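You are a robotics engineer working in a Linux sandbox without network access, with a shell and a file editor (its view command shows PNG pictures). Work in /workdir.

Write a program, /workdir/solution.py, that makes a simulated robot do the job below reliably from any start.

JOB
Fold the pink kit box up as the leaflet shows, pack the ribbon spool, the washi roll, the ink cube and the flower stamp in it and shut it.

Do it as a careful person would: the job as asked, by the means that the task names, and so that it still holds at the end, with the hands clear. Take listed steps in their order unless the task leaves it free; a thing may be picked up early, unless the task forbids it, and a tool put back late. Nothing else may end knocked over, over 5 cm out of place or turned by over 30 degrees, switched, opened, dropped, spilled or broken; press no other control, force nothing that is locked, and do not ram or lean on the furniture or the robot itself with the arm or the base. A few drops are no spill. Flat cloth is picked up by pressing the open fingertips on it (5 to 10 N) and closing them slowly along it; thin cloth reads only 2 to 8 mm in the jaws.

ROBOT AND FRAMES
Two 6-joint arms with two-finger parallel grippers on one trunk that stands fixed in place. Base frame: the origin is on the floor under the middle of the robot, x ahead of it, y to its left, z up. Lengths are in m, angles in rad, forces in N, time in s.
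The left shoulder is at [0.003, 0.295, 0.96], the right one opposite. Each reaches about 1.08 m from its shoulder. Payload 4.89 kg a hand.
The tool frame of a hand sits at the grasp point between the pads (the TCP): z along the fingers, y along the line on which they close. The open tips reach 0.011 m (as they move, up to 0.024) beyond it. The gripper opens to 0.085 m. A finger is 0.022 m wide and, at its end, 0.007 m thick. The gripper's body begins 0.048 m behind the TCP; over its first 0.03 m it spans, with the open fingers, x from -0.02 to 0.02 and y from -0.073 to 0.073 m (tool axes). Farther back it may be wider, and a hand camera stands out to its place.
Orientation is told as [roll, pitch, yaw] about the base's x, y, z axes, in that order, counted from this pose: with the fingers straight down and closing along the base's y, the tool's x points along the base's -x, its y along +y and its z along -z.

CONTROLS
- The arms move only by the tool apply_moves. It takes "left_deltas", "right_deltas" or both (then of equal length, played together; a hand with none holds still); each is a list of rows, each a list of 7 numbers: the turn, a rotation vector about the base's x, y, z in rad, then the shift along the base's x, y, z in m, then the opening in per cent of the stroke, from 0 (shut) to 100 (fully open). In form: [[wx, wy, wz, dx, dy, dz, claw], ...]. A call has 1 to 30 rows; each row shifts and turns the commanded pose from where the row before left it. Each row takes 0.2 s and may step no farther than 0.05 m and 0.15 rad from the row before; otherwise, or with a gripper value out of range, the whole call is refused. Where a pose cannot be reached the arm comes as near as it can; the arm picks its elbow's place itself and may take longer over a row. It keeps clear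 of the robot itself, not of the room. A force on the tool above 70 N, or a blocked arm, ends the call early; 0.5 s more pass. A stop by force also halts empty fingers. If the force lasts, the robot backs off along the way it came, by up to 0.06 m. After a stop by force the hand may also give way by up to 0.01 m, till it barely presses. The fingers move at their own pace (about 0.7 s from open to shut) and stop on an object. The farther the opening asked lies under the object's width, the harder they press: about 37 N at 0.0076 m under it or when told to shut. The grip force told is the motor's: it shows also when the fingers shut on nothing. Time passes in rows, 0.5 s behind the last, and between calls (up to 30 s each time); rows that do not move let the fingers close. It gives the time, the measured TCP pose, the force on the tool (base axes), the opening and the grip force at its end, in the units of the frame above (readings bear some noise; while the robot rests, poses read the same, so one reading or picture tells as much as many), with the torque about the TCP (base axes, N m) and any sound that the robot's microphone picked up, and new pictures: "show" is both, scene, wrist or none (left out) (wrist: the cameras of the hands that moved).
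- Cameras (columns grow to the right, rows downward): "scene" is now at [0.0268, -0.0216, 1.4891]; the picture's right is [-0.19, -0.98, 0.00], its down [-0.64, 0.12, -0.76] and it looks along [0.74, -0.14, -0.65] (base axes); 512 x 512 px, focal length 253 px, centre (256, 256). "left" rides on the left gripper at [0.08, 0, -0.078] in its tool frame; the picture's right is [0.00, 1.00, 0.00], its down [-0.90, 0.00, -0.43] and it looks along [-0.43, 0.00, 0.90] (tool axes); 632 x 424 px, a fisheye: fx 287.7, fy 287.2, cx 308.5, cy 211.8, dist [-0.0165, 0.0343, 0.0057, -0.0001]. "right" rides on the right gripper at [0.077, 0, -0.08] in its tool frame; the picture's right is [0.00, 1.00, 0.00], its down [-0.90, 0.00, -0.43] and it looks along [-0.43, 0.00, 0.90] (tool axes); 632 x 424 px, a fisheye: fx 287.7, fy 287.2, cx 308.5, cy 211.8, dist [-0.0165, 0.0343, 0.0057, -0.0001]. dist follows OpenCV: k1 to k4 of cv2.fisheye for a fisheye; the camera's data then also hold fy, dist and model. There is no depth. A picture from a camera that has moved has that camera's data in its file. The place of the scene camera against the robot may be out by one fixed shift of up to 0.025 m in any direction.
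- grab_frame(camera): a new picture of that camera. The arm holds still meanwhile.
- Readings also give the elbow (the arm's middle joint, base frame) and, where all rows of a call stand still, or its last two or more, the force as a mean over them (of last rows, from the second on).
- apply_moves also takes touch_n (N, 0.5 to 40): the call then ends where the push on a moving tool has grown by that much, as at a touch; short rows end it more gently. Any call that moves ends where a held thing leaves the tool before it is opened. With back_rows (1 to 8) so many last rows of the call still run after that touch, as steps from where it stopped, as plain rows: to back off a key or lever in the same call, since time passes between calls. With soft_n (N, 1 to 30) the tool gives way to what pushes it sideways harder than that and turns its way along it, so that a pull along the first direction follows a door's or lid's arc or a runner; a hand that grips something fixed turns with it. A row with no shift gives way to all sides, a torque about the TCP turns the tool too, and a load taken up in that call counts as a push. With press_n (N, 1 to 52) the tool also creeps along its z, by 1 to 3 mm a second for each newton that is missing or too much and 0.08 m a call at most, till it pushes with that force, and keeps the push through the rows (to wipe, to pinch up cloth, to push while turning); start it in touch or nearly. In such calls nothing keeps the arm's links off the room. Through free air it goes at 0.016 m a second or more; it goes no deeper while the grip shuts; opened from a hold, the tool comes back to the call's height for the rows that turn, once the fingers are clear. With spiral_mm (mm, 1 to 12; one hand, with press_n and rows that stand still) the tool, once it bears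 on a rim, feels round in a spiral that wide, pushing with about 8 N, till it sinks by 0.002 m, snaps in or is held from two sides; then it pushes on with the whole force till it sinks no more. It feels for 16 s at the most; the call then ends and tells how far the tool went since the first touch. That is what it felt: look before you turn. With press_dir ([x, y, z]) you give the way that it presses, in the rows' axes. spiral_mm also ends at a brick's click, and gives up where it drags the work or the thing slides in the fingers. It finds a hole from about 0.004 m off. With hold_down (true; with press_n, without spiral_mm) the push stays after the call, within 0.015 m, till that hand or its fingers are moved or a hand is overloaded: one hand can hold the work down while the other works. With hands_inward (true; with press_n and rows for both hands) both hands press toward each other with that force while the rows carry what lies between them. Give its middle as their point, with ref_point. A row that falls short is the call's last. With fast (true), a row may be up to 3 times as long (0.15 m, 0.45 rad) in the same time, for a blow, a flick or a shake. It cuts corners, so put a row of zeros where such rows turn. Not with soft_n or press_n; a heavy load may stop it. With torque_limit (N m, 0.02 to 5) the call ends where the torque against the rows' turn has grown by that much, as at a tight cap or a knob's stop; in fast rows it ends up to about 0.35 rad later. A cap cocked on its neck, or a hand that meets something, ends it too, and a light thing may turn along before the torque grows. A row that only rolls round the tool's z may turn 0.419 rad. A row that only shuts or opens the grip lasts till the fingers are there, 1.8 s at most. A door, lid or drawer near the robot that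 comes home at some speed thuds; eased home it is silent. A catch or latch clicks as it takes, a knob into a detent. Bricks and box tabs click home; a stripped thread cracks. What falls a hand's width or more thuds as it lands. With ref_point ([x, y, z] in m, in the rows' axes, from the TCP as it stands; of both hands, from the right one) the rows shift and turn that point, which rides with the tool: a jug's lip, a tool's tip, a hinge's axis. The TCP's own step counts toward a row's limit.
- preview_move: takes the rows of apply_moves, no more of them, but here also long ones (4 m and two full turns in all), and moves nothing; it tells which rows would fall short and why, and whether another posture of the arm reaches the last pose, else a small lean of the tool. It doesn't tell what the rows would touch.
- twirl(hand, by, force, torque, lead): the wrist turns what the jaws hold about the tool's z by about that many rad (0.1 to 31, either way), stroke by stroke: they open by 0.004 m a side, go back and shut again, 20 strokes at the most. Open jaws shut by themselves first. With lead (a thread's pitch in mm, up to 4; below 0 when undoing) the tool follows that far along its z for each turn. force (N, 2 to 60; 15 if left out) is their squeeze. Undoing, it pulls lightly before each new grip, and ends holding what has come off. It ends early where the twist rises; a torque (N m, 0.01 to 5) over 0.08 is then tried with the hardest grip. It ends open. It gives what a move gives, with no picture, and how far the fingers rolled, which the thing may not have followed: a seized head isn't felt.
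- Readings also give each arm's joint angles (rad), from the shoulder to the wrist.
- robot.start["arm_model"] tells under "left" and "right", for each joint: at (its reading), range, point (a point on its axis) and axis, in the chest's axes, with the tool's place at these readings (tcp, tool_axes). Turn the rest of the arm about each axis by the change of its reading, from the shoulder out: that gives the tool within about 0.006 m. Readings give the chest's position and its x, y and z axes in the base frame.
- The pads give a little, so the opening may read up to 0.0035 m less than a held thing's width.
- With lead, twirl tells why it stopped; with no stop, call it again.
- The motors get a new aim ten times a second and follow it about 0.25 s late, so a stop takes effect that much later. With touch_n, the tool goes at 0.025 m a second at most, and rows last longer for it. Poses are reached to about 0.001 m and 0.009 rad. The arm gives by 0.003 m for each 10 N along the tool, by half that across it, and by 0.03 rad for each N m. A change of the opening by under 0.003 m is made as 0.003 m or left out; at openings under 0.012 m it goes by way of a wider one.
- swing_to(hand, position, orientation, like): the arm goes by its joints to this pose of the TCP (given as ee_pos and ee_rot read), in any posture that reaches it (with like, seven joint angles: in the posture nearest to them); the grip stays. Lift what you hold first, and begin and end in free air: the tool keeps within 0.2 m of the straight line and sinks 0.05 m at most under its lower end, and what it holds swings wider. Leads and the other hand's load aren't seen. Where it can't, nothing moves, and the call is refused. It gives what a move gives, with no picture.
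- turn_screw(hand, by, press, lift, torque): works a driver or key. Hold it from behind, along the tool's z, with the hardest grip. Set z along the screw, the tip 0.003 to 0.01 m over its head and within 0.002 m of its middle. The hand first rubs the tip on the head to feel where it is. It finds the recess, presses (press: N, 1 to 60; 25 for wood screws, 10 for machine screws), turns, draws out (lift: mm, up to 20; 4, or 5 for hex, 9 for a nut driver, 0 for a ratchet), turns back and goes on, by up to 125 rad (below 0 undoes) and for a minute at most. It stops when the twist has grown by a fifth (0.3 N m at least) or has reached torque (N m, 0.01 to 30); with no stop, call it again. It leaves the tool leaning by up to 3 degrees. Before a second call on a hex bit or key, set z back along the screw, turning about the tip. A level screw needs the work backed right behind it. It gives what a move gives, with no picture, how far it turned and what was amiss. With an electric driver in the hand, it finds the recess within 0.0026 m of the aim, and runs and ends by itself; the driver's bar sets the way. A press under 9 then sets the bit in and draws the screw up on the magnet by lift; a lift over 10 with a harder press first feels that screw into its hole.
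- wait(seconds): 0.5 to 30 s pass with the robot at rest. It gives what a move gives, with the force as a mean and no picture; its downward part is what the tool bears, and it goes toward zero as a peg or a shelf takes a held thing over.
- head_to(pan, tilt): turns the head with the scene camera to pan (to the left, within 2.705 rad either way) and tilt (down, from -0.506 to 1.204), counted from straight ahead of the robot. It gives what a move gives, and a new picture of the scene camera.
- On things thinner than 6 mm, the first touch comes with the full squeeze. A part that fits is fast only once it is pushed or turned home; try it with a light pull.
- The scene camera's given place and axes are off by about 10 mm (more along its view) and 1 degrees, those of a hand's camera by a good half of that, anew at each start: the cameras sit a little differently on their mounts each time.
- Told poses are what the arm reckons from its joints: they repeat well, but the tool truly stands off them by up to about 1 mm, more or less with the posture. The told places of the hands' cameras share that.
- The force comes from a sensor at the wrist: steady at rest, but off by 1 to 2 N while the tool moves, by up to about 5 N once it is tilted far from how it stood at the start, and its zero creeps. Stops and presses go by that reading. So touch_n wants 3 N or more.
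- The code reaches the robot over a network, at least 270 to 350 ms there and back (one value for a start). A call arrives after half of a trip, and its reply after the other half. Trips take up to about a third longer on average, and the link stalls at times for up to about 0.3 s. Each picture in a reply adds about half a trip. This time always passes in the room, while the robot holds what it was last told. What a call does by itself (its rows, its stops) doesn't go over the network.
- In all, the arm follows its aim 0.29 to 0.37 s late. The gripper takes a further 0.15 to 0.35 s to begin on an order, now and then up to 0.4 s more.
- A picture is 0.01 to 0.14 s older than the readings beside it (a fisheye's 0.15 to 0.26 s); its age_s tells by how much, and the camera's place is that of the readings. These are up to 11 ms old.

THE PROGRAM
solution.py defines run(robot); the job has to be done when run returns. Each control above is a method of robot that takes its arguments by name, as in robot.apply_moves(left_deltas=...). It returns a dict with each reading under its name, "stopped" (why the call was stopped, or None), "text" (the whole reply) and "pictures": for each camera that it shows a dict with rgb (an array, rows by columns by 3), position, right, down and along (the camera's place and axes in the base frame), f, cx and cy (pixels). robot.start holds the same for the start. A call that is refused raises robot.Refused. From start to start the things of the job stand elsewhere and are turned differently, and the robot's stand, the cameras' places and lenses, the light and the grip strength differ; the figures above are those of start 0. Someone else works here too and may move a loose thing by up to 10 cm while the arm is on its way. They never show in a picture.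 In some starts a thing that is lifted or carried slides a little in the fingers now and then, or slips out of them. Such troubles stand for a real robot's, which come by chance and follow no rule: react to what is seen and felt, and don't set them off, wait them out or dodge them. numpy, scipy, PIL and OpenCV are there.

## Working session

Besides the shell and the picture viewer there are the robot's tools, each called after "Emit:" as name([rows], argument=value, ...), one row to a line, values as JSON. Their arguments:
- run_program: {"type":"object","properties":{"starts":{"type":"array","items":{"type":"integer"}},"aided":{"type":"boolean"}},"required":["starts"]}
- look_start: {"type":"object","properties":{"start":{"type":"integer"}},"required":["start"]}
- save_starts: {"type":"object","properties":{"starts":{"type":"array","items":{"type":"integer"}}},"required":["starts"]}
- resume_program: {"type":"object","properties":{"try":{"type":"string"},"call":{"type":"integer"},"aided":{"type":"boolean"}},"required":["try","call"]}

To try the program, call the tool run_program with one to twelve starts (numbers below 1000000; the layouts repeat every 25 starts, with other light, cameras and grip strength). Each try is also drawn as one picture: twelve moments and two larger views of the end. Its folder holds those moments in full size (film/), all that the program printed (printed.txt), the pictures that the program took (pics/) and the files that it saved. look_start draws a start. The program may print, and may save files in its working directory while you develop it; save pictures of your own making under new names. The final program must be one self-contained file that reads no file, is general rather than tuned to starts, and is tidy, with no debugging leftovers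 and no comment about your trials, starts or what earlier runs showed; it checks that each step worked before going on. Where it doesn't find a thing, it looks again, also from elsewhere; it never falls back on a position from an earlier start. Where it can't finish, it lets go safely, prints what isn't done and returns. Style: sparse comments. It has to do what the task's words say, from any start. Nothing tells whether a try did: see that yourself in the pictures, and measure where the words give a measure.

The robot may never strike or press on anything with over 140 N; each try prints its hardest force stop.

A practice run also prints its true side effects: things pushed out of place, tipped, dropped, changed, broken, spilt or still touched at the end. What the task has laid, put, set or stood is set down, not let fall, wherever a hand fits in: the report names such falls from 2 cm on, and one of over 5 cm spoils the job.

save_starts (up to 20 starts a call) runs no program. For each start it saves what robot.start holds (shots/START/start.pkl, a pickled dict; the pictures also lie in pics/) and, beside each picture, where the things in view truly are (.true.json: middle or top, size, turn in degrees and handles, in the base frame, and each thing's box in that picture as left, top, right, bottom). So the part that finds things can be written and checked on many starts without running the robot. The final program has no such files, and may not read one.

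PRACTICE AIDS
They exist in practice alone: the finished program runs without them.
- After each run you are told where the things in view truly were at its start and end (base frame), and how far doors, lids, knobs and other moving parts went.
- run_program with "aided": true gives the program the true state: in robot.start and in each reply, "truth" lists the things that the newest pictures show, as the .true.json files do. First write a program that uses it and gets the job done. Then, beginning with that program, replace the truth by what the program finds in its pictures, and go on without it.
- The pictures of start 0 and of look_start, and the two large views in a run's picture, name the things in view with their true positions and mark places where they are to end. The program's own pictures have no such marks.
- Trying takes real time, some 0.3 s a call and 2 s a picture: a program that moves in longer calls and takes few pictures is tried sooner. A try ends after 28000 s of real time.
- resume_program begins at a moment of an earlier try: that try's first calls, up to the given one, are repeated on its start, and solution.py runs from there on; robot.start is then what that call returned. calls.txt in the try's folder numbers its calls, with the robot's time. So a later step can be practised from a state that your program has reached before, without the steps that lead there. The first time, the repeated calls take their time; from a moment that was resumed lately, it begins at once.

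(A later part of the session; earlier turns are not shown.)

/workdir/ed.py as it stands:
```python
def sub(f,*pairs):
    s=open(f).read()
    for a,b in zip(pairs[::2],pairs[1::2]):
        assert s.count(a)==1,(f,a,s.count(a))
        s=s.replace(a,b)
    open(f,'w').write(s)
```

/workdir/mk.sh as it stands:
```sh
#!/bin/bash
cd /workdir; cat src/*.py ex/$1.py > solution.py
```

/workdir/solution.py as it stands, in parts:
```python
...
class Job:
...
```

```bash
cd /workdir && for r in 046 047 048; do echo $r; cat runs/${r}_start605/log.txt | cut -c1-230 | tail -30; done; grep -hE " (open|astride|down|pinch) tcp.*top=" runs/0[0-4]*/log.txt | grep -E " (open|astride|down|pinch) " | sed -E 's/ box.*//' | cut -c1-200 | tail -80
```

```text
046
CK 131
  #132 t423 r now tcp[  0. -65.  30.] e[0. 0. 0.] F[ 0.9 -3.2 -3. ] w9.2/35 | fr=90 in=121 Lbe=89 Lfe=90 Ls=88 Rbe=86 Rs=88 top=59 box [-0. -2.  1.] -0 t0
  #134 t427 r push3 None tcp[  0. -65.  30.] e[0.4 0.3 2.8] F[-1.6 -3.7  3.1] w9.2/35 | fr=90 in=120 Lbe=89 Lfe=90 Ls=88 Rbe=86 Rs=88 top=59 box [-0. -2.  1.] -0 t0
  #136 t429 r push6 None tcp[  0. -65.  30.] e[0.9 0.5 5.8] F[ 0.9 -1.4  5.8] w9.2/35 | fr=90 in=120 Lbe=89 Lfe=90 Ls=88 Rbe=86 Rs=88 top=60 box [-0. -2.  1.] -0 t0
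  #138 t431 r push9 None tcp[  0. -65.  30.] e[1.4 0.8 8.6] F[-2.5 -2.9 12.8] w9.2/35 | fr=90 in=119 Lbe=89 Lfe=90 Ls=88 Rbe=86 Rs=88 top=60 box [-0. -2.  1.] -0 t0
  #140 t433 r push12 None tcp[  0. -65.  30.] e[ 1.9  1.1 11.5] F[-1.5 -3.5 19.5] w9.2/35 | fr=90 in=119 Lbe=89 Lfe=90 Ls=88 Rbe=86 Rs=88 top=60 box [-0. -2.  1.] -0 t0
  #142 t435 r push15 None tcp[  0. -65.  30.] e[ 2.4  1.4 14.3] F[-2.4 -3.9 23.2] w9.2/35 | fr=90 in=119 Lbe=89 Lfe=90 Ls=88 Rbe=86 Rs=88 top=61 box [-0. -2.  1.] -0 t0
  #144 t437 r opened tcp[  0. -62.  33.] e[0.3 1.5 0.9] F[-1.1  1.9 -1.6] w24.4/1 | fr=90 in=114 Lbe=89 Lfe=90 Ls=88 Rbe=86 Rs=88 top=51 box [-0. -2.  1.] -0 t0
  #146 t442 r above tcp[ -0. -61.  83.] e[-0.1  1.9  5.5] F[-2.4  0.8  8.6] w0.0/30 | fr=53 in=77 Lbe=89 Lfe=88 Ls=81 Rbe=86 Rs=83 top=35 box [-0. -2.  1.] -0 t0
  #148 t444 r pressed tcp[  0. -60.  75.] e[ 0.3  2.8 15.5] F[-5.7  1.6 27.6] w0.0/28 | fr=53 in=87 Lbe=89 Lfe=91 Ls=90 Rbe=86 Rs=90 top=36 box [-0. -2.  1.] -0 t0
047
CK 131
  #132 t423 r now tcp[  0. -65.  30.] e[0. 0. 0.] F[ 0.9 -3.2 -3. ] w9.2/35 | fr=90 in=121 Lbe=89 Lfe=90 Ls=88 Rbe=86 Rs=88 top=59 box [-0. -2.  1.] -0 t0
  #134 t428 r light tcp[ -0. -65.  33.] e[-0.  -1.5  1.5] F[-0.8 -6.6  1.4] w9.7/10 | fr=91 in=121 Lbe=89 Lfe=90 Ls=88 Rbe=86 Rs=88 top=59 box [-0. -2.  1.] -0 t0
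  #136 t432 r push20 None tcp[ -0. -65.  27.] e[0. 0. 0.] F[ 1.2 -5.1 20.8] w9.2/11 | fr=90 in=119 Lbe=89 Lfe=90 Ls=88 Rbe=86 Rs=88 top=60 box [-0. -2.  1.] -0 t0
  #138 t434 r push30 None tcp[ -0. -65.  27.] e[0. 0. 0.] F[ 2.8 -3.1 29.8] w9.2/10 | fr=90 in=119 Lbe=89 Lfe=90 Ls=88 Rbe=86 Rs=88 top=60 box [-0. -2.  1.] -0 t0
  #140 t437 r push40 None tcp[ -0. -65.  27.] e[0. 0. 0.] F[-1.5 -5.1 42.1] w9.2/10 | fr=90 in=119 Lbe=89 Lfe=90 Ls=88 Rbe=86 Rs=88 top=61 box [-0. -2.  1.] -0 t0
  #142 t440 r push50 None tcp[ -0. -65.  27.] e[0. 0. 0.] F[-0.9 -3.4 51.4] w9.7/11 | fr=90 in=119 Lbe=89 Lfe=90 Ls=88 Rbe=86 Rs=88 top=61 box [-0. -2.  1.] -0 t0
  #144 t442 r opened tcp[ -0. -63.  24.] e[-0.1  0.  -7.7] F[ 6.4 -0.1 35. ] w26.4/5 | fr=90 in=119 Lbe=89 Lfe=90 Ls=88 Rbe=86 Rs=88 top=59 box [-0. -2.  1.] -0 t0
  #146 t446 r above tcp[ -6. -64.  56.] e[ -6.3  -0.9 -20.9] F[-7.3 -5.1 14.5] w8.8/38 | fr=91 in=121 Lbe=89 Lfe=90 Ls=88 Rbe=86 Rs=88 top=58 box [-0. -2.  1.] -0 t0
  #148 t449 r pressed tcp[ -5. -64.  51.] e[-4.7 -1.1 -8.2] F[-10.1  -8.   40.1] w9.2/38 | fr=90 in=119 Lbe=89 Lfe=90 Ls=88 Rbe=86 Rs=88 top=60 box [-0. -2.  1.] -0 t0
048
CK 131
left [ 1.71538787 -1.82824604  1.74979647]
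right [-0.45978449  0.1036445   0.64686933]
== t390 roll the front wall over and lock its tabs right 0.0079 ((0, 45, 2.8), array([ 2.09,  0.42, -2.44]))
  #134 t400 r up tcp[  1. -82.  97.] e[ 0.6 -0.1  0.9] F[ 0.6 -1.4  1.7] w0.0/30 | fr=68 in=7 Lbe=89 Lfe=90 Ls=80 Rbe=86 Rfe=87 Rs=79 top=42 box [-0. -2.  1.] -0 t0
  #136 t403 r over tcp[  1. -58.  86.] e[ 1.  -0.8  3.6] F[ 0.4 -2.1  7.4] w0.0/29 | fr=92 in=7 Lbe=89 Lfe=99 Ls=80 Rbe=86 Rfe=99 Rs=80 top=44 box [-0. -2.  1.] -0 t0
  #138 t405 r crest tcp[  1. -55.  81.] e[ 0.9 -0.3 14. ] F[-4.6 -4.6 27.5] w0.0/28 | fr=92 in=40 Lbe=89 Lfe=100 Ls=81 Rbe=86 Rfe=98 Rs=81 top=42 box [-0. -2.  1.] -0 t0
  #141 t412 r in tcp[  1. -42.  83.] e[ 0.6 -0.7  0.8] F[-0.  -1.6  1.8] w0.0/29 | fr=92 in=30 Lbe=89 Lfe=102 Ls=83 Rbe=86 Rfe=101 Rs=83 top=50 box [-0. -2.  1.] -0 t0
  #146 t418 r open tcp[  1. -64.  82.] e[0.7 0.  1.9] F[0.5 0.7 2.3] w46.0/1 | fr=91 in=32 Lbe=89 Lfe=97 Ls=82 Rbe=86 Rfe=97 Rs=82 top=48 box [-0. -2.  1.] -0 t0
  #148 t420 r astride tcp[  1. -64.  62.] e[0.7 0.1 4.1] F[0.2 1.1 6.1] w46.4/2 | fr=91 in=64 Lbe=89 Lfe=94 Ls=86 Rbe=86 Rfe=94 Rs=86 top=59 box [-0. -2.  1.] -0 t0
  #152 t427 r down tcp[  1. -54.  28.] e[ 0.6 -0.4  0.3] F[-1.   0.8  1.3] w32.3/2 | fr=88 in=84 Lbe=89 Lfe=89 Ls=87 Rbe=86 Rfe=89 Rs=87 top=67 box [-0. -2.  1.] -0 t0
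   #153 STOP stopped in row 3 (right hand): the held thing left the tool; the commanded pose is now the measured one
  #158 t435 r pinch tcp[  0. -65.  30.] e[ 0.3 -1.7 -1.9] F[ 1.4 -5.6 -3.9] w9.2/27 | fr=90 in=117 Lbe=89 Lfe=90 Ls=88 Rbe=86 Rfe=90 Rs=88 top=62 box [-0. -2.  1.] -0 t0
  #160 t441 r above tcp[  0. -62.  82.] e[0.1 0.8 4.8] F[-1.3  0.6  9.6] w0.0/29 | fr=56 in=73 Lbe=89 Lfe=88 Ls=81 Rbe=86 Rfe=84 Rs=82 top=38 box [-0. -2.  1.] -0 t0
  #162 t444 r pressed tcp[ -0. -61.  74.] e[-0.1  2.  15. ] F[-9.1  1.2 29.4] w0.0/28 | fr=56 in=82 Lbe=89 Lfe=90 Ls=90 Rbe=86 Rfe=88 Rs=90 top=40 box [-0. -2.  1.] -0 t0
  #165 locate right [0.732 0.006] 0.3 err[0.6 0.6] 0.3 z0.0 doubt 1.0 discord 0.03 [729 413 437 444  17   4   5 191] n162 fit Ls=82 Rs=81 Lfe=86 Rfe=86 Lbe=86 Rbe=85 front=49 top=57 inner=31 | true 0 fr=52 in=66 Lbe=89 Lfe=89 Ls=8
done False
  #152 t421 r down tcp[  0. -56.  64.] e[0.1 0.7 2.1] F[-0.9  0.3  7.2] w32.0/1 | fr=90 in=16 Lbe=86 Lfe=92 Ls=90 Rbe=86 Rfe=92 Rs=90 top=98
  #154 t423 r down tcp[  1. -57.  51.] e[0.6 0.2 2.3] F[-0.6  1.4  4.5] w32.0/1 | fr=90 in=39 Lbe=86 Lfe=92 Ls=90 Rbe=86 Rfe=92 Rs=90 top=98
  #156 t426 r down tcp[  0. -53.  35.] e[0.2 0.7 1.7] F[-0.5  0.5  3.9] w32.0/1 | fr=90 in=50 Lbe=86 Lfe=90 Ls=90 Rbe=86 Rfe=90 Rs=90 top=98
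  #158 t428 r down tcp[ -0. -54.  28.] e[-0.   0.4 -0.2] F[-0.4  1.6  1.9] w32.0/1 | fr=90 in=53 Lbe=86 Lfe=90 Ls=90 Rbe=86 Rfe=90 Rs=90 top=98
  #163 t435 r pinch tcp[  0. -65.  29.] e[ 0.1 -1.4  0.3] F[-4.1 -5.8  4.9] w9.4/20 | fr=90 in=110 Lbe=86 Lfe=90 Ls=88 Rbe=86 Rfe=90 Rs=88 top=71
  #143 t415 r pinch tcp[  0. -63.  29.] e[ 0.3 -0.2  0.2] F[ 2.2 -0.4  1.7] w9.1/29 | fr=90 in=109 Lbe=86 Lfe=90 Ls=88 Rbe=87 Rfe=90 Rs=88 top=72
  #139 t420 r pinch tcp[ -0. -65.  29.] e[-0.3 -1.5  0.4] F[-2.8 -4.2  1.6] w9.2/24 | fr=90 in=110 Lbe=88 Lfe=90 Ls=88 Rbe=90 Rfe=90 Rs=88 top=71
  #147 t420 r pinch tcp[ -0. -64.  32.] e[-0.1 -0.4  2.9] F[ 0.7 -1.   7. ] w9.2/17 | fr=90 in=109 Lbe=87 Lfe=90 Ls=88 Rbe=87 Rfe=90 Rs=88 top=72
  #169 t491 r pinch tcp[  0. -65.  29.] e[ 0.4 -1.3  0.1] F[-3.  -4.5  3.4] w9.3/21 | fr=90 in=109 Lbe=85 Lfe=90 Ls=89 Rbe=86 Rfe=90 Rs=89 top=71
  #160 t463 l pinch tcp[ -0. -65.  28.] e[-0.1 -2.1 -0.4] F[ 1.3 -7.9  2.7] w9.2/19 | fr=90 in=109 Lbe=86 Lfe=90 Ls=88 Rbe=86 Rfe=90 Rs=88 top=72
  #171 t510 l pinch tcp[  0. -63.  29.] e[ 0.2 -0.1 -0.2] F[ 2.8 -1.9 -0.7] w9.2/26 | fr=90 in=109 Lbe=87 Lfe=90 Ls=88 Rbe=87 Rfe=90 Rs=88 top=71
  #146 t429 l open tcp[ -0. -63.  82.] e[-0.   0.6  1.9] F[-1.2 -0.3  3.4] w46.4/0 | fr=91 in=10 Lbe=89 Lfe=99 Ls=83 Rbe=86 Rfe=99 Rs=83 top=61
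  #148 t432 l astride tcp[ -0. -63.  61.] e[-0.3  0.8  3.5] F[0.6 1.1 7.5] w46.7/2 | fr=91 in=14 Lbe=89 Lfe=93 Ls=91 Rbe=86 Rfe=93 Rs=91 top=98
  #156 t447 l pinch tcp[ -0. -64.  31.] e[-0.3 -0.3  2.2] F[-0.4  1.1  2.9] w9.1/13 | fr=90 in=110 Lbe=89 Lfe=90 Ls=88 Rbe=86 Rfe=90 Rs=88 top=70
  #151 t441 r open tcp[ -0. -63.  82.] e[-0.3  0.6  2.1] F[-2.4 -0.8  4.4] w46.4/0 | fr=91 in=17 Lbe=87 Lfe=99 Ls=83 Rbe=85 Rfe=99 Rs=83 top=57
  #153 t443 r astride tcp[ -0. -63.  61.] e[-0.4  1.3  3.1] F[-1.7  0.2  5.7] w46.9/1 | fr=91 in=18 Lbe=87 Lfe=93 Ls=90 Rbe=85 Rfe=94 Rs=90 top=98
  #160 t457 r pinch tcp[ -0. -64.  29.] e[-0.3 -0.7  0.5] F[-4.  -2.1  1.9] w9.2/20 | fr=90 in=110 Lbe=87 Lfe=90 Ls=88 Rbe=85 Rfe=90 Rs=88 top=70
  #150 t448 l open tcp[ -0. -64.  81.] e[-0.1  0.5  1.6] F[0.7 0.2 4.3] w47.3/1 | fr=91 in=14 Lbe=86 Lfe=99 Ls=83 Rbe=85 Rfe=99 Rs=83 top=57
  #152 t450 l astride tcp[ -0. -63.  61.] e[-0.1  1.1  3.1] F[0.7 1.  7. ] w47.5/2 | fr=91 in=15 Lbe=86 Lfe=93 Ls=91 Rbe=85 Rfe=93 Rs=91 top=98
  #159 t464 l pinch tcp[  0. -64.  30.] e[ 0.2 -0.4  1.6] F[2.8 0.2 5. ] w9.2/27 | fr=90 in=108 Lbe=86 Lfe=90 Ls=88 Rbe=85 Rfe=90 Rs=88 top=72
  #141 t422 r open tcp[  0. -63.  81.] e[0.2 0.6 1.6] F[-2.3  0.2  4.3] w46.8/0 | fr=91 in=20 Lbe=86 Lfe=99 Ls=83 Rbe=87 Rfe=99 Rs=83 top=55
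  #143 t425 r astride tcp[  0. -63.  61.] e[0.4 0.9 3.1] F[-2.6  0.4  5.5] w47.5/1 | fr=91 in=23 Lbe=86 Lfe=94 Ls=90 Rbe=87 Rfe=94 Rs=90 top=94
  #150 t440 r pinch tcp[  0. -64.  28.] e[ 0.2 -0.9 -0.4] F[-5.4 -3.2  0.6] w9.2/18 | fr=90 in=109 Lbe=86 Lfe=90 Ls=88 Rbe=87 Rfe=90 Rs=88 top=71
  #139 t419 l open tcp[ -1. -64.  80.] e[-0.8 -0.4 -0. ] F[-0.   0.3  0.1] w46.1/0 | fr=1 in=-2 Lbe=86 Lfe=87 Ls=79 Rbe=87 Rfe=86 Rs=82 top=3
  #141 t421 l astride tcp[ -0. -64.  58.] e[-0.3  0.1 -0.3] F[-0.  -0.2  0.5] w46.1/0 | fr=1 in=-2 Lbe=86 Lfe=87 Ls=79 Rbe=87 Rfe=86 Rs=82 top=3
  #148 t433 l pinch tcp[ -1. -64.  29.] e[-1.  -0.3 -0.2] F[-0.1  0.1  0. ] w0.0/19 | in=-2 Lbe=86 Lfe=87 Ls=79 Rbe=87 Rfe=86 Rs=82 top=3
  #161 t462 l open tcp[  0. -63.  79.] e[ 0.4  0.8 -0.6] F[-0.6 -0.2  0.1] w46.1/0 | in=-2 Lbe=86 Lfe=87 Ls=79 Rbe=87 Rfe=86 Rs=82 top=3
  #163 t464 l astride tcp[  0. -64.  58.] e[ 0.3  0.2 -0.3] F[-0.7 -0.2  0.5] w46.1/0 | in=-2 Lbe=86 Lfe=87 Ls=79 Rbe=87 Rfe=86 Rs=82 top=3
  #170 t476 l pinch tcp[  1. -63.  28.] e[ 0.9  0.4 -0.4] F[0.1 0.1 0. ] w0.0/19 | in=-2 Lbe=86 Lfe=87 Ls=79 Rbe=87 Rfe=86 Rs=82 top=3
  #183 t505 l open tcp[  0. -64.  79.] e[ 0.2  0.2 -0.7] F[-0.5 -0.1  0. ] w46.1/0 | in=-1 Lbe=86 Lfe=87 Ls=79 Rbe=87 Rfe=86 Rs=82 top=3
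  #185 t508 l astride tcp[ -0. -64.  57.] e[-0.1  0.2 -0.7] F[-0.4 -0.4  0.5] w46.1/0 | in=-1 Lbe=86 Lfe=87 Ls=79 Rbe=87 Rfe=86 Rs=82 top=3
  #192 t519 l pinch tcp[ -0. -63.  28.] e[-0.  -0.2 -0.7] F[-0.4 -0.1 -0.2] w0.0/19 | in=-1 Lbe=86 Lfe=87 Ls=79 Rbe=87 Rfe=86 Rs=82 top=3
  #220 t602 l open tcp[ -1. -64.  80.] e[-1.1  0.5  0.6] F[-0.2 -0.4  0.2] w46.1/0 | in=-1 Lbe=86 Lfe=87 Ls=79 Rbe=87 Rfe=86 Rs=82 top=3
  #222 t604 l astride tcp[ -1. -65.  58.] e[-0.9 -0.5  0.1] F[ 0.  -0.7  0.9] w46.1/0 | in=-1 Lbe=86 Lfe=87 Ls=79 Rbe=87 Rfe=86 Rs=82 top=3
  #229 t616 l pinch tcp[ -1. -63.  28.] e[-0.7  0.2 -0.3] F[-0.4 -0.4  0.2] w0.0/20 | in=-1 Lbe=86 Lfe=87 Ls=79 Rbe=87 Rfe=86 Rs=82 top=3
  #126 t357 r open tcp[ -0. -64.  81.] e[-0.4 -0.   1.6] F[0.7 0.2 4.4] w46.8/0 | fr=91 in=21 Lbe=87 Lfe=98 Ls=82 Rbe=87 Rfe=99 Rs=82 top=53
  #128 t359 r astride tcp[ -0. -63.  61.] e[-0.4  0.5  2.7] F[-0.   1.   5.9] w47.2/1 | fr=91 in=24 Lbe=87 Lfe=94 Ls=90 Rbe=87 Rfe=94 Rs=90 top=94
  #135 t373 r pinch tcp[ -0. -65.  30.] e[-0.3 -1.3  0.8] F[ 1.1 -1.   4.1] w9.2/10 | fr=90 in=108 Lbe=87 Lfe=90 Ls=88 Rbe=87 Rfe=90 Rs=88 top=72
  #133 t418 r open tcp[  0. -63.  81.] e[0.3 0.6 1.2] F[-0.2 -0.5  3. ] w46.3/1 | fr=91 in=9 Lbe=90 Lfe=99 Ls=85 Rbe=86 Rfe=99 Rs=85 top=67
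  #135 t420 r astride tcp[  0. -63.  61.] e[0.2 0.7 3.4] F[-0.8 -0.2  6.8] w46.3/1 | fr=91 in=15 Lbe=90 Lfe=93 Ls=91 Rbe=86 Rfe=93 Rs=91 top=98
  #142 t434 r pinch tcp[  1. -65.  30.] e[ 0.6 -1.4  1. ] F[-4.1 -4.7  0.4] w9.1/30 | fr=90 in=110 Lbe=90 Lfe=90 Ls=88 Rbe=86 Rfe=90 Rs=88 top=71
  #127 t374 r open tcp[  1. -64.  82.] e[1.1 0.3 1.9] F[ 0.8 -0.2  4.3] w46.7/0 | fr=91 in=19 Lbe=86 Lfe=98 Ls=83 Rbe=86 Rfe=99 Rs=83 top=55
  #129 t377 r astride tcp[  1. -64.  61.] e[0.8 0.1 2.8] F[1.3 0.5 5.7] w46.7/1 | fr=91 in=23 Lbe=86 Lfe=94 Ls=90 Rbe=86 Rfe=94 Rs=90 top=94
  #136 t390 r pinch tcp[  1. -66.  30.] e[ 0.8 -2.4  1.1] F[-0.7 -3.8  1.8] w9.1/28 | fr=90 in=110 Lbe=86 Lfe=90 Ls=88 Rbe=86 Rfe=90 Rs=88 top=71
  #134 t405 r open tcp[ -0. -63.  82.] e[-0.2  0.9  2. ] F[-1.2 -0.3  3.6] w47.1/0 | fr=91 in=15 Lbe=86 Lfe=99 Ls=83 Rbe=86 Rfe=99 Rs=83 top=58
  #136 t407 r astride tcp[  0. -63.  61.] e[0.  1.1 3.3] F[-1.2  0.7  5.5] w47.1/2 | fr=91 in=16 Lbe=86 Lfe=94 Ls=90 Rbe=86 Rfe=94 Rs=90 top=98
  #143 t422 r pinch tcp[ -0. -65.  30.] e[-0.3 -1.5  0.9] F[-1.4 -3.8  2.4] w9.1/12 | fr=90 in=109 Lbe=86 Lfe=90 Ls=88 Rbe=86 Rfe=90 Rs=88 top=72
  #165 t490 r open tcp[  0. -63.  82.] e[0.4 0.5 2.4] F[ 1.4 -0.4  3.6] w46.4/0 | fr=94 in=9 Lbe=87 Lfe=111 Ls=79 Rbe=87 Rfe=111 Rs=79 top=58
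  #167 t493 r astride tcp[  1. -61.  66.] e[0.5 3.2 7.7] F[-0.7  5.6 13.5] w49.2/5 | fr=90 in=12 Lbe=87 Lfe=106 Ls=92 Rbe=87 Rfe=106 Rs=92 top=89
  #190 t552 r open tcp[  1. -64.  80.] e[ 0.9 -0.4 -0. ] F[-0.4 -0.5  1.9] w46.0/0 | fr=84 in=6 Lbe=87 Lfe=94 Ls=86 Rbe=87 Rfe=94 Rs=86 top=80
  #192 t554 r astride tcp[  1. -63.  62.] e[1.2 0.8 4.4] F[-0.6  1.3  8. ] w47.3/2 | fr=85 in=26 Lbe=87 Lfe=92 Ls=91 Rbe=87 Rfe=92 Rs=91 top=90
  #199 t567 r pinch tcp[  1. -65.  29.] e[ 1.  -1.5 -0.2] F[ 0.9 -0.   0.5] w9.2/20 | fr=90 in=109 Lbe=87 Lfe=90 Ls=88 Rbe=87 Rfe=90 Rs=88 top=71
  #157 t466 r open tcp[  0. -64.  81.] e[0.  0.3 1.3] F[ 0.9 -0.1  4. ] w46.4/0 | fr=93 in=10 Lbe=86 Lfe=109 Ls=81 Rbe=86 Rfe=108 Rs=81 top=61
  #159 t468 r astride tcp[  0. -61.  65.] e[0.  2.6 6.9] F[-0.4  4.6 13. ] w47.6/3 | fr=91 in=13 Lbe=86 Lfe=102 Ls=92 Rbe=86 Rfe=102 Rs=92 top=90
  #166 t480 r pinch tcp[  1. -64.  29.] e[ 0.5 -0.8  0.5] F[ 0.9 -2.4  0.6] w9.2/31 | fr=90 in=109 Lbe=86 Lfe=90 Ls=88 Rbe=86 Rfe=90 Rs=88 top=71
  #134 t387 r open tcp[  0. -63.  82.] e[0.4 0.8 2. ] F[ 0.6 -1.4  3.5] w47.3/0 | fr=91 in=10 Lbe=87 Lfe=99 Ls=83 Rbe=87 Rfe=99 Rs=83 top=59
  #136 t390 r astride tcp[  0. -63.  62.] e[0.3 1.4 3.8] F[0.5 0.4 7.1] w47.5/2 | fr=91 in=14 Lbe=87 Lfe=93 Ls=91 Rbe=87 Rfe=93 Rs=91 top=98
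  #144 t403 r pinch tcp[ -0. -64.  31.] e[-0.1 -0.3  2.6] F[ 0.2 -1.5  5.3] w9.2/21 | fr=90 in=109 Lbe=87 Lfe=90 Ls=88 Rbe=87 Rfe=90 Rs=88 top=71
  #134 t409 r open tcp[  0. -64.  81.] e[0.1 0.2 1.6] F[ 1.3 -0.3  2.4] w45.6/0 | fr=91 in=8 Lbe=88 Lfe=99 Ls=84 Rbe=84 Rfe=99 Rs=84 top=65
  #136 t412 r astride tcp[  0. -63.  61.] e[0.  0.8 3.6] F[0.9 1.1 6.3] w46.7/2 | fr=91 in=14 Lbe=88 Lfe=93 Ls=91 Rbe=84 Rfe=93 Rs=91 top=98
  #143 t427 r pinch tcp[ -0. -65.  31.] e[-0.2 -1.3  2.4] F[-2.2 -3.3  6.6] w9.1/13 | fr=90 in=109 Lbe=88 Lfe=90 Ls=88 Rbe=84 Rfe=90 Rs=88 top=71
  #133 t380 r down tcp[  1. -53.  30.] e[0.9 0.9 2. ] F[-0.5  0.2  3.3] w31.6/2 | fr=90 in=52 Lbe=86 Lfe=90 Ls=91 Rbe=86 Rfe=90 Rs=90 top=98
  #141 t393 r pinch tcp[  0. -62.  31.] e[0.4 1.3 1.8] F[1.7 2.7 2.4] w15.2/15 | fr=89 in=100 Lbe=86 Lfe=90 Ls=89 Rbe=86 Rfe=90 Rs=89 top=72
  #152 t432 r open tcp[  1. -63.  81.] e[0.8 0.6 1.6] F[ 0.7 -0.6  3.8] w46.7/0 | fr=92 in=9 Lbe=88 Lfe=107 Ls=82 Rbe=86 Rfe=106 Rs=82 top=61
  #151 t431 r open tcp[  0. -63.  82.] e[0.2 0.8 1.8] F[ 1.1 -0.5  3.6] w46.7/1 | fr=92 in=9 Lbe=88 Lfe=107 Ls=82 Rbe=86 Rfe=107 Rs=82 top=61
  #153 t434 r astride tcp[  0. -61.  64.] e[0.3 2.8 6.1] F[ 0.8  3.6 11.1] w48.7/4 | fr=91 in=14 Lbe=88 Lfe=97 Ls=92 Rbe=86 Rfe=100 Rs=92 top=92
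  #156 t440 r down tcp[ -0. -54.  28.] e[-0.2  0.4  0.3] F[-0.2  2.4  0.8] w32.5/1 | fr=88 in=55 Lbe=88 Lfe=90 Ls=90 Rbe=86 Rfe=90 Rs=90 top=96
  #161 t450 r pinch tcp[  1. -64.  31.] e[ 0.7 -0.7 -1.2] F[-0.3 -2.  -4.8] w9.3/17 | fr=90 in=110 Lbe=88 Lfe=90 Ls=88 Rbe=86 Rfe=90 Rs=88 top=71
  #183 t501 r down tcp[  0. -53.  27.] e[ 0.3  1.4 -1.1] F[-0.5  2.   1.3] w31.9/1 | fr=88 in=62 Lbe=88 Lfe=90 Ls=89 Rbe=86 Rfe=90 Rs=89 top=91
  #188 t509 r pinch tcp[  1. -62.  29.] e[ 0.6  1.1 -2.4] F[-1.4  2.8 -0.6] w9.3/18 | fr=90 in=109 Lbe=88 Lfe=90 Ls=88 Rbe=86 Rfe=90 Rs=88 top=71
  #170 t456 r down tcp[ -0. -53.  27.] e[-0.2 -0.2 -0.6] F[-0.4  2.5  0.8] w35.7/1 | bk=1 fr=88 in=57 Lbe=88 Lfe=90 Ls=89 Rbe=86 Rfe=90 Rs=89 top=90
  #175 t465 r pinch tcp[ -0. -64.  30.] e[-0.3 -1.1 -1.8] F[ 1.9 -0.7 -6.2] w9.3/19 | bk=1 fr=90 in=107 Lbe=88 Lfe=90 Ls=88 Rbe=86 Rfe=90 Rs=88 top=73
  #139 t408 r open tcp[  1. -64.  82.] e[1.3 0.  2.5] F[ 1.  -0.5  4.2] w46.4/0 | fr=92 in=27 Lbe=89 Lfe=100 Ls=81 Rbe=86 Rfe=99 Rs=81 top=47
  #141 t411 r astride tcp[  1. -64.  62.] e[1.4 0.2 3.9] F[0.6 1.6 5.7] w46.9/1 | fr=91 in=56 Lbe=89 Lfe=94 Ls=87 Rbe=86 Rfe=94 Rs=87 top=67
  #145 t417 r down tcp[  1. -54.  29.] e[ 0.6 -0.4  0.9] F[0.7 1.  1.6] w32.8/2 | fr=88 in=63 Lbe=89 Lfe=90 Ls=89 Rbe=86 Rfe=90 Rs=89 top=88
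  #151 t426 r pinch tcp[  1. -65.  31.] e[ 0.7 -1.6 -0.7] F[ 1.6 -3.3 -0.4] w9.2/38 | fr=90 in=110 Lbe=89 Lfe=90 Ls=88 Rbe=86 Rfe=90 Rs=88 top=70
  #146 t418 r open tcp[  1. -64.  82.] e[0.7 0.  1.9] F[0.5 0.7 2.3] w46.0/1 | fr=91 in=32 Lbe=89 Lfe=97 Ls=82 Rbe=86 Rfe=97 Rs=82 top=48
  #148 t420 r astride tcp[  1. -64.  62.] e[0.7 0.1 4.1] F[0.2 1.1 6.1] w46.4/2 | fr=91 in=64 Lbe=89 Lfe=94 Ls=86 Rbe=86 Rfe=94 Rs=86 top=59
  #152 t427 r down tcp[  1. -54.  28.] e[ 0.6 -0.4  0.3] F[-1.   0.8  1.3] w32.3/2 | fr=88 in=84 Lbe=89 Lfe=89 Ls=87 Rbe=86 Rfe=89 Rs=87 top=67
  #158 t435 r pinch tcp[  0. -65.  30.] e[ 0.3 -1.7 -1.9] F[ 1.4 -5.6 -3.9] w9.2/27 | fr=90 in=117 Lbe=89 Lfe=90 Ls=88 Rbe=86 Rfe=90 Rs=88 top=62
```

```bash
cd /workdir && for d in runs/04[02]_* runs/03[789]_*; do echo -n "$d: "; grep -E " (open|astride|down|pinch|pressed) tcp|jam|TXT heard" $d/log.txt | sed -E 's/ *#[0-9]+ (t[0-9]+ [lr] )?//; s/tcp\[[^]]*\] //; s/ \|.*//' | head -8 | tr '\n' ';' | cut -c1-400; echo; done
```

```text
runs/040_start516: down e[ 0.3  1.4 -1.1] F[-0.5  2.   1.3] w31.9/1;pinch e[ 0.6  1.1 -2.4] F[-1.4  2.8 -0.6] w9.3/18;TXT heard: click, click;pressed e[ 0.6  2.4 15.5] F[-9.2 -0.9 34.2] w0.0/15;

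runs/042_start612: open e[-0.6  1.4  1.8] F[-0.6 -0.3  4. ] w46.0/0;astride e[-0.4  1.6  2.7] F[-0.5  0.5  5.6] w46.5/1;down e[-0.6  0.4  1.7] F[-0.2 -0.7  4.1] w32.4/2;TXT heard: click, click;pinch e[-0.2 -1.4 -0.9] F[ 0.3 -3.8 -0.6] w9.2/44;pressed e[ 0.   1.1 15.5] F[-8.6 -0.4 29.8] w0.0/34;

runs/042_start613: open e[0.3 0.2 2.2] F[0.5 0.3 4.8] w47.1/0;astride e[0.2 1.1 2.8] F[1.1 1.4 5.9] w47.6/1;down e[0.5 0.6 0.7] F[1.2 3.  1.2] w31.3/1;pinch e[ 0.3 -0.5 -0.1] F[ 1.2 -1.5  0.4] w9.2/27;TXT heard: click, click;pressed e[ 0.5  1.2 15.3] F[ 6.3 -4.  31.9] w0.0/17;

runs/042_start614: open e[0.4 0.5 2.2] F[ 0.7 -0.2  4.2] w46.5/1;astride e[0.5 1.3 3.4] F[-1.3  0.6  5.9] w46.8/1;down e[0.9 0.4 0.3] F[0.1 2.7 1.6] w32.5/1;pinch e[ 0.5 -0.9 -1.7] F[ 1.5 -1.9 -4.4] w9.3/16;TXT heard: click, click;pressed e[ 0.3  1.4 15. ] F[-7.4 -2.2 29.6] w0.0/14;

runs/042_start615: open e[-0.5  0.2  1.3] F[ 1.2 -0.   3.6] w45.6/0;astride e[-0.6  0.8  3.5] F[0.4 0.6 7.9] w46.1/1;down e[-0.5  0.8  1.2] F[0.4 1.8 2.4] w32.1/1;TXT heard: click, click;pinch e[ 0.1 -0.7 -0.9] F[-2.2 -3.4  0.3] w9.2/39;pressed e[-0.5  0.9 15.1] F[-7.4 -2.6 31.2] w0.0/29;

runs/042_start616: open e[1.3 0.8 1.6] F[-0.   0.7  4.6] w46.4/0;astride e[1.5 2.2 4. ] F[-2.1  2.1  8.1] w48.0/3;down e[ 1.   1.3 -1.5] F[0.5 5.1 0.5] w33.6/4;pinch e[ 1.3 -0.6 -1.3] F[ 1.4 -1.8 -5.4] w9.2/18;TXT heard: click, click;pressed e[ 0.7  1.3 15.2] F[-8.2 -0.  32.9] w0.0/12;

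runs/042_start617: open e[-0.   1.   1.8] F[ 0.2 -0.1  4.1] w46.7/0;astride e[-0.   1.   3.4] F[0.7 0.8 6.3] w47.1/1;down e[ 0.8 -0.2  3. ] F[-0.3 -2.7  6.5] w31.9/3;pinch e[-0.1 -1.7 -1.6] F[ 1.4 -5.6 -0.3] w9.1/32;TXT heard: click, click;pressed e[-0.6  1.2 15.2] F[-7.4 -2.1 32.2] w0.0/26;

runs/042_start618: open e[-0.5  0.4  1.6] F[-0.3 -0.7  3.4] w46.8/0;astride e[-0.4  1.2  4.2] F[-0.4  0.9  7.1] w47.3/1;down e[-0.1  1.   0.7] F[0.1 2.1 1.3] w32.3/1;pinch e[-1.  -0.7 -1. ] F[-1.3 -2.5 -5.2] w9.2/20;TXT heard: click, click;pressed e[-1.   1.5 15.2] F[-6.  -2.5 29.7] w0.0/19;

runs/042_start619: open e[-0.3  0.7  1.8] F[ 0.6 -0.9  3.9] w46.0/1;astride e[-0.   1.6  3.5] F[-0.1  0.8  6.5] w46.4/1;down e[0.5 1.3 0.3] F[-1.3 -1.   2.2] w32.4/3;pinch e[ 0.2 -0.6 -2.1] F[-0.5 -6.6 -3.5] w9.2/21;TXT heard: click, click;pressed e[ 0.1  2.2 15.1] F[-4.7 -3.3 30.2] w0.0/16;

runs/042_start620: open e[-0.2  0.6  3.1] F[-0.5 -0.3  3.5] w46.4/0;astride e[-0.1  1.4  4.2] F[-0.1  0.7  5.9] w46.7/1;down e[-0.2  0.5  0.9] F[-0.3  3.   0.8] w32.6/1;pinch e[-0.3 -1.  -0.5] F[ 0.8 -2.9 -4.7] w9.3/17;TXT heard: click, click;pressed e[-0.5  0.7 15.2] F[-4.3 -1.6 26.8] w0.0/28;

runs/042_start621: open e[0.4 0.4 2.1] F[ 0.8 -0.9  4.4] w46.0/0;astride e[0.4 1.5 3.2] F[ 0.4 -0.2  5.6] w46.4/2;down e[0.6 0.5 0.7] F[0.1 0.3 2.7] w32.4/2;pinch e[ 0.4 -1.2 -0.6] F[ 0.4 -5.7  0.6] w9.2/42;TXT heard: click, click;pressed e[ 0.3  1.2 15.8] F[-1.5 -7.6 31.6] w0.0/31;

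runs/042_start622: open e[-0.4  0.   2.2] F[ 0.8 -0.1  2.8] w46.4/0;astride e[-0.6 -0.4  4.2] F[ 0.6 -0.2  7. ] w46.4/2;down e[-0.6 -0.3  0.9] F[1.  1.9 1.4] w32.0/1;pinch e[ 0.3 -0.2 -0.4] F[ 0.7 -3.   0.1] w9.4/34;TXT heard: click, click;pressed e[-0.   1.3 15.1] F[-5.9 -2.8 30.4] w0.0/34;

runs/042_start623: open e[-0.5  0.1  2.6] F[ 0.6 -0.6  4.6] w46.4/0;astride e[-0.1  0.4  2.8] F[-0.6  0.1  6.4] w46.4/1;down e[-0.7  0.8  1.2] F[0.4 2.3 1.7] w32.8/2;pinch e[-0.3 -1.1 -0.2] F[ 0.9 -3.  -4.7] w9.2/26;TXT heard: click, click;pressed e[-0.1  1.3 15.2] F[-4.6 -2.4 30.5] w0.0/19;

runs/037_start506: open e[-0.4  0.3  1.8] F[ 0.4 -1.4  3.2] w46.8/0;astride e[-0.5  1.6  3.7] F[-0.5  1.4  7.1] w47.3/1;down e[-0.6  1.   0.1] F[-0.2  2.7  1.1] w32.5/1;pinch e[-0.2 -0.7 -1.6] F[-0.5 -3.5 -4.3] w9.1/16;TXT heard: click, click;pressed e[-0.4  1.7 15.2] F[-3.3 -5.6 33.1] w0.0/26;

runs/037_start511: open e[0.5 0.9 1.5] F[-0.8 -0.7  3. ] w46.8/0;astride e[0.3 1.  2.9] F[-0.2  1.   5. ] w47.3/1;down e[0.2 0.2 1.6] F[-0.6 -0.   2.7] w32.9/2;pinch e[ 0.1 -2.2 -1.5] F[-2.2 -6.5 -0.6] w9.1/12;TXT heard: click, click;pressed e[ 0.1  1.  15. ] F[-6.7 -2.  31.2] w0.0/11;

runs/037_start516: open e[0.3 0.4 1.7] F[ 0.7 -0.3  4.5] w46.7/0;astride e[0.6 2.6 5.7] F[ 1.2  3.7 11.3] w48.7/4;jam e[0. 0. 0.] F[-1.6 -0.6  4.2] w37.1/13;open e[ 0.2 -0.7 -0.2] F[-0.7  0.9  2. ] w46.4/1;astride e[0. 0. 0.] F[-2.2  0.1  3.9] w46.7/0;jam e[0. 0. 0.] F[-2.2  0.1  3.9] w46.7/0;open e[ 0.5  0.4 -0.2] F[-1.1  0.3  2.4] w46.4/0;astride e[0. 0. 0.] F[-2.   0.5  3.5] w46.7/1;

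runs/037_start517: open e[-0.6  1.2  1.8] F[ 2.5 -1.4  3.8] w46.0/0;astride e[-0.9  1.1  3.2] F[ 1.2 -0.6  6.2] w46.4/0;down e[-0.4 -0.   2.1] F[ 0.7 -1.3  5.1] w33.5/3;pinch e[-0.7 -2.1 -0.7] F[-1.4 -9.5  0.7] w9.2/19;TXT heard: click, click;pressed e[-0.9  1.7 14.9] F[-7.5 -3.4 32.8] w0.0/14;

runs/037_start522: open e[-0.2 -0.1  2.4] F[ 1.5 -0.9  4.7] w46.7/1;astride e[-0.2  0.8  4.3] F[0.3 0.5 7.3] w47.6/2;down e[-0.6  0.9  0.6] F[0.6 2.1 1.6] w33.1/1;pinch e[-0.  -1.4 -1.4] F[-1.6 -3.8 -4.7] w9.3/21;TXT heard: click, click;pressed e[-0.2  1.7 16.6] F[-8.9 -3.2 34.2] w0.0/13;

runs/037_start523: open e[0.2 0.5 2.2] F[-1.1 -0.5  4.1] w46.5/0;astride e[0.3 0.4 2.9] F[0.6 0.7 7.3] w47.3/2;down e[0.5 0.2 0.2] F[-0.4  2.   1.3] w32.8/1;pinch e[ 0.7 -1.3 -2. ] F[-1.8 -3.9 -3.9] w9.2/18;TXT heard: click, click;pressed e[ 0.6  0.9 15.3] F[-6.2 -1.5 30.6] w0.0/12;

runs/037_start524: open e[0.8 0.  1.7] F[-0.8 -0.3  4.3] w46.0/1;astride e[0.9 1.2 4. ] F[0.1 0.8 7. ] w46.4/1;down e[1.2 0.  0.2] F[0.1 2.7 1.7] w32.4/1;pinch e[-0.2 -0.4 -0.3] F[ 1.1 -1.7  0. ] w9.2/32;TXT heard: click, click;pressed e[ 0.2  1.1 15.3] F[-6.6 -2.2 31.9] w0.0/22;

runs/037_start541: open e[-0.4  0.7  1.1] F[ 0.8 -0.4  4.6] w46.4/0;astride e[-0.4  2.1  4.9] F[-2.   4.8 13.7] w49.3/4;down e[-0.5  0.1 -0.8] F[0.6 2.4 2.8] w32.3/1;pinch e[-0.4 -1.6 -2.5] F[ 0.5 -4.4 -3.3] w9.6/15;TXT heard: click, click;pressed e[-1.   1.  15.3] F[-9.7  0.  34.8] w0.0/12;

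runs/038_start516: open e[0.8 0.6 1.6] F[ 0.7 -0.6  3.8] w46.7/0;

runs/039_start516: open e[0.2 0.8 1.8] F[ 1.1 -0.5  3.6] w46.7/1;astride e[0.3 2.8 6.1] F[ 0.8  3.6 11.1] w48.7/4;down e[-0.2  0.4  0.3] F[-0.2  2.4  0.8] w32.5/1;pinch e[ 0.7 -0.7 -1.2] F[-0.3 -2.  -4.8] w9.3/17;TXT heard: click, click;pressed e[ 0.2  0.8 15.4] F[-8.5 -0.2 32. ] w0.0/15;
```

```bash
cd /workdir && ls old; grep -nE "stand a side|side.*WALL" old/*.py | cut -c1-200 | head -30; grep -hE "stand a side|over tcp|locate" runs/039_start516/log.txt | cut -c1-250 | head; ls *.md *.txt 2>/dev/null
```

```text
fake_v1.py
solution_032.py
solution_036.py
solution_043.py
src_026
src_032
src_035
src_042
src_v1
old/solution_032.py:1224:        [Crease("stand a side up", ("side", side), WALL, (0, -30, 30), base, 150, 82) for side in (-1, 1)],
old/solution_036.py:1218:        [Crease("stand a side up", ("side", side), WALL, (0, -30, 30), base, 150, 82) for side in (-1, 1)],
old/solution_043.py:1257:        [Crease("stand a side up", ("side", side), WALL, (0, -30, 30), base, 150, 82) for side in (-1, 1)],
  #166 locate right [ 0.743 -0.137] -11.5 err[-1.5  0.1] 0.5 z-0.5 doubt 1.2 discord 0.00 [   4  869 1006  943  462  505  843] n128 fit Ls=89 Rs=90 Lfe=90 Rfe=90 Lbe=86 Rbe=86 front=88 top=90 inner=90 | true 0 fr=89 in=89 Lbe=88 Lfe=90 Ls=89 Rbe=86 R
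log.txt
```

```bash
cd /workdir && for f in $(grep -lE " open tcp.*top=" runs/*/log.txt); do echo -n "$f: "; grep -B30 -m1 " open tcp" $f | grep "locate" | tail -1 | sed -E 's/.*true/true/' | tr '\n' ' '; grep -m1 " open tcp" $f | sed -E 's/.*\| //; s/ box.*//'; done | cut -c1-220
```

```text
runs/013_start12/log.txt: fr=1 Rfe=87 Lfe=87 Lbe=87 top=-1 Rbe=88 Ls=82 Rs=82
runs/014_start12/log.txt: fr=10 Rfe=86 Lfe=89 top=-2 Lbe=86 Rbe=88 in=-1 Ls=81 Rs=80
runs/014_start37/log.txt: top=78 in=101 fr=90 Lfe=90 Rfe=90 Lbe=86 Rbe=86 Ls=89 Rs=89
runs/014_start9/log.txt: fr=6 Lbe=85 Rfe=86 Lfe=86 top=-2 Rbe=86 in=-1 Ls=82 Rs=83
runs/018_start12/log.txt: Rfe=86 Lfe=86 Lbe=86 Rbe=87 top=8 in=-2 Ls=81 Rs=82
runs/018_start137/log.txt: top=76 in=103 fr=90 Lfe=90 Lbe=87 Rbe=89 Ls=88 Rs=89
runs/018_start37/log.txt: top=72 in=107 fr=90 Lfe=90 Lbe=86 Rbe=89 Ls=88 Rs=88
runs/018_start62/log.txt: Rfe=86 Lfe=86 Rbe=87 Lbe=85 top=8 in=-2 Rs=82 Ls=82
runs/018_start87/log.txt: top=83 fr=88 in=78 Rfe=90 Lfe=90 Lbe=86 Rbe=87 Ls=90 Rs=90
runs/028_start206/log.txt: true fr=36 Lbe=86 Lfe=88 Ls=83 Rbe=86 Rfe=90 Rs=82 top=17 fr=91 in=14 Lbe=86 Lfe=99 Ls=84 Rbe=86 Rfe=99 Rs=84 top=62
runs/030_start226/log.txt: true fr=28 Lbe=89 Lfe=88 Ls=80 Rbe=86 Rfe=87 Rs=82 top=25 fr=91 in=10 Lbe=89 Lfe=99 Ls=83 Rbe=86 Rfe=99 Rs=83 top=61
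runs/031_start250/log.txt: true fr=28 Lbe=87 Lfe=86 Ls=80 Rbe=85 Rfe=89 Rs=81 top=25 fr=91 in=17 Lbe=87 Lfe=99 Ls=83 Rbe=85 Rfe=99 Rs=83 top=57
runs/031_start251/log.txt: true fr=28 in=1 Lbe=86 Lfe=87 Ls=80 Rbe=85 Rfe=86 Rs=82 top=24 fr=91 in=14 Lbe=86 Lfe=99 Ls=83 Rbe=85 Rfe=99 Rs=83 top=57
runs/031_start254/log.txt: true fr=27 Lbe=86 Lfe=87 Ls=80 Rbe=87 Rfe=85 Rs=82 top=25 fr=91 in=20 Lbe=86 Lfe=99 Ls=83 Rbe=87 Rfe=99 Rs=83 top=55
runs/031_start257/log.txt: true fr=1 Lbe=86 Lfe=87 Ls=79 Rbe=87 Rfe=86 Rs=82 fr=1 in=-2 Lbe=86 Lfe=87 Ls=79 Rbe=87 Rfe=86 Rs=82 top=3
runs/031_start259/log.txt: true fr=29 Lbe=88 Lfe=86 Ls=82 Rbe=87 Rfe=85 Rs=81 top=25 fr=91 in=21 Lbe=87 Lfe=98 Ls=82 Rbe=87 Rfe=99 Rs=82 top=53
runs/031_start261/log.txt: true fr=27 Lbe=90 Lfe=87 Ls=84 Rbe=86 Rfe=87 Rs=81 top=27 fr=91 in=9 Lbe=90 Lfe=99 Ls=85 Rbe=86 Rfe=99 Rs=85 top=67
runs/031_start262/log.txt: true fr=28 Lbe=86 Lfe=88 Ls=80 Rbe=86 Rfe=87 Rs=80 top=26 fr=91 in=19 Lbe=86 Lfe=98 Ls=83 Rbe=86 Rfe=99 Rs=83 top=55
runs/031_start264/log.txt: true fr=28 Lbe=86 Lfe=88 Ls=81 Rbe=86 Rfe=87 Rs=82 top=26 fr=91 in=15 Lbe=86 Lfe=99 Ls=83 Rbe=86 Rfe=99 Rs=83 top=58
runs/031_start265/log.txt: true fr=37 Lbe=87 Lfe=87 Ls=82 Rbe=87 Rfe=86 Rs=80 top=15 fr=94 in=9 Lbe=87 Lfe=111 Ls=79 Rbe=87 Rfe=111 Rs=79 top=58
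runs/031_start268/log.txt: true fr=37 Lbe=86 Lfe=86 Ls=82 Rbe=86 Rfe=87 Rs=82 top=16 fr=93 in=10 Lbe=86 Lfe=109 Ls=81 Rbe=86 Rfe=108 Rs=81 top=61
runs/031_start269/log.txt: true fr=28 Lbe=87 Lfe=87 Ls=82 Rbe=87 Rfe=87 Rs=82 top=24 fr=91 in=10 Lbe=87 Lfe=99 Ls=83 Rbe=87 Rfe=99 Rs=83 top=59
runs/031_start274/log.txt: true fr=27 Lbe=88 Lfe=87 Ls=83 Rbe=85 Rfe=86 Rs=82 top=25 fr=91 in=8 Lbe=88 Lfe=99 Ls=84 Rbe=84 Rfe=99 Rs=84 top=65
runs/038_start516/log.txt: fr=92 in=9 Lbe=88 Lfe=107 Ls=82 Rbe=86 Rfe=106 Rs=82 top=61
runs/039_start516/log.txt: fr=92 in=9 Lbe=88 Lfe=107 Ls=82 Rbe=86 Rfe=107 Rs=82 top=61
runs/044_start605/log.txt: fr=92 in=27 Lbe=89 Lfe=100 Ls=81 Rbe=86 Rfe=99 Rs=81 top=47
runs/048_start605/log.txt: fr=91 in=32 Lbe=89 Lfe=97 Ls=82 Rbe=86 Rfe=97 Rs=82 top=48
```

```bash
cd /workdir && cat > ex/k1.py <<'EOF'

class Done(BaseException): pass
_att=Job.attempt
def attempt(job, step, plan):
    r=_att(job, step, plan)
    if isinstance(step, RollFront):
        LOG('done', r); raise Done
    return r
Job.attempt=attempt
_r2=run
def run(robot):
    try: _r2(robot)
    except Done: pass
EOF
PYTHONPATH=. python3 -c "
from ed import sub
sub('src/37_pack.py', 'base, 150, 82)', 'base, 159, 86)')
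" && ./mk.sh k1 && grep -n "159, 86" solution.py; grep -n "fold < 85\|fold > 60" src/*.py
```

```text
1286:        [Crease("stand a side up", ("side", side), WALL, (0, -30, 30), base, 159, 86) for side in (-1, 1)],
src/40_job.py:327:            if fold > 60:
src/40_job.py:329:                pose = hinged(pose, ("side", side), {**self.box.folds, ("side", side): fold - 90 - 2 * (fold < 85)})
```

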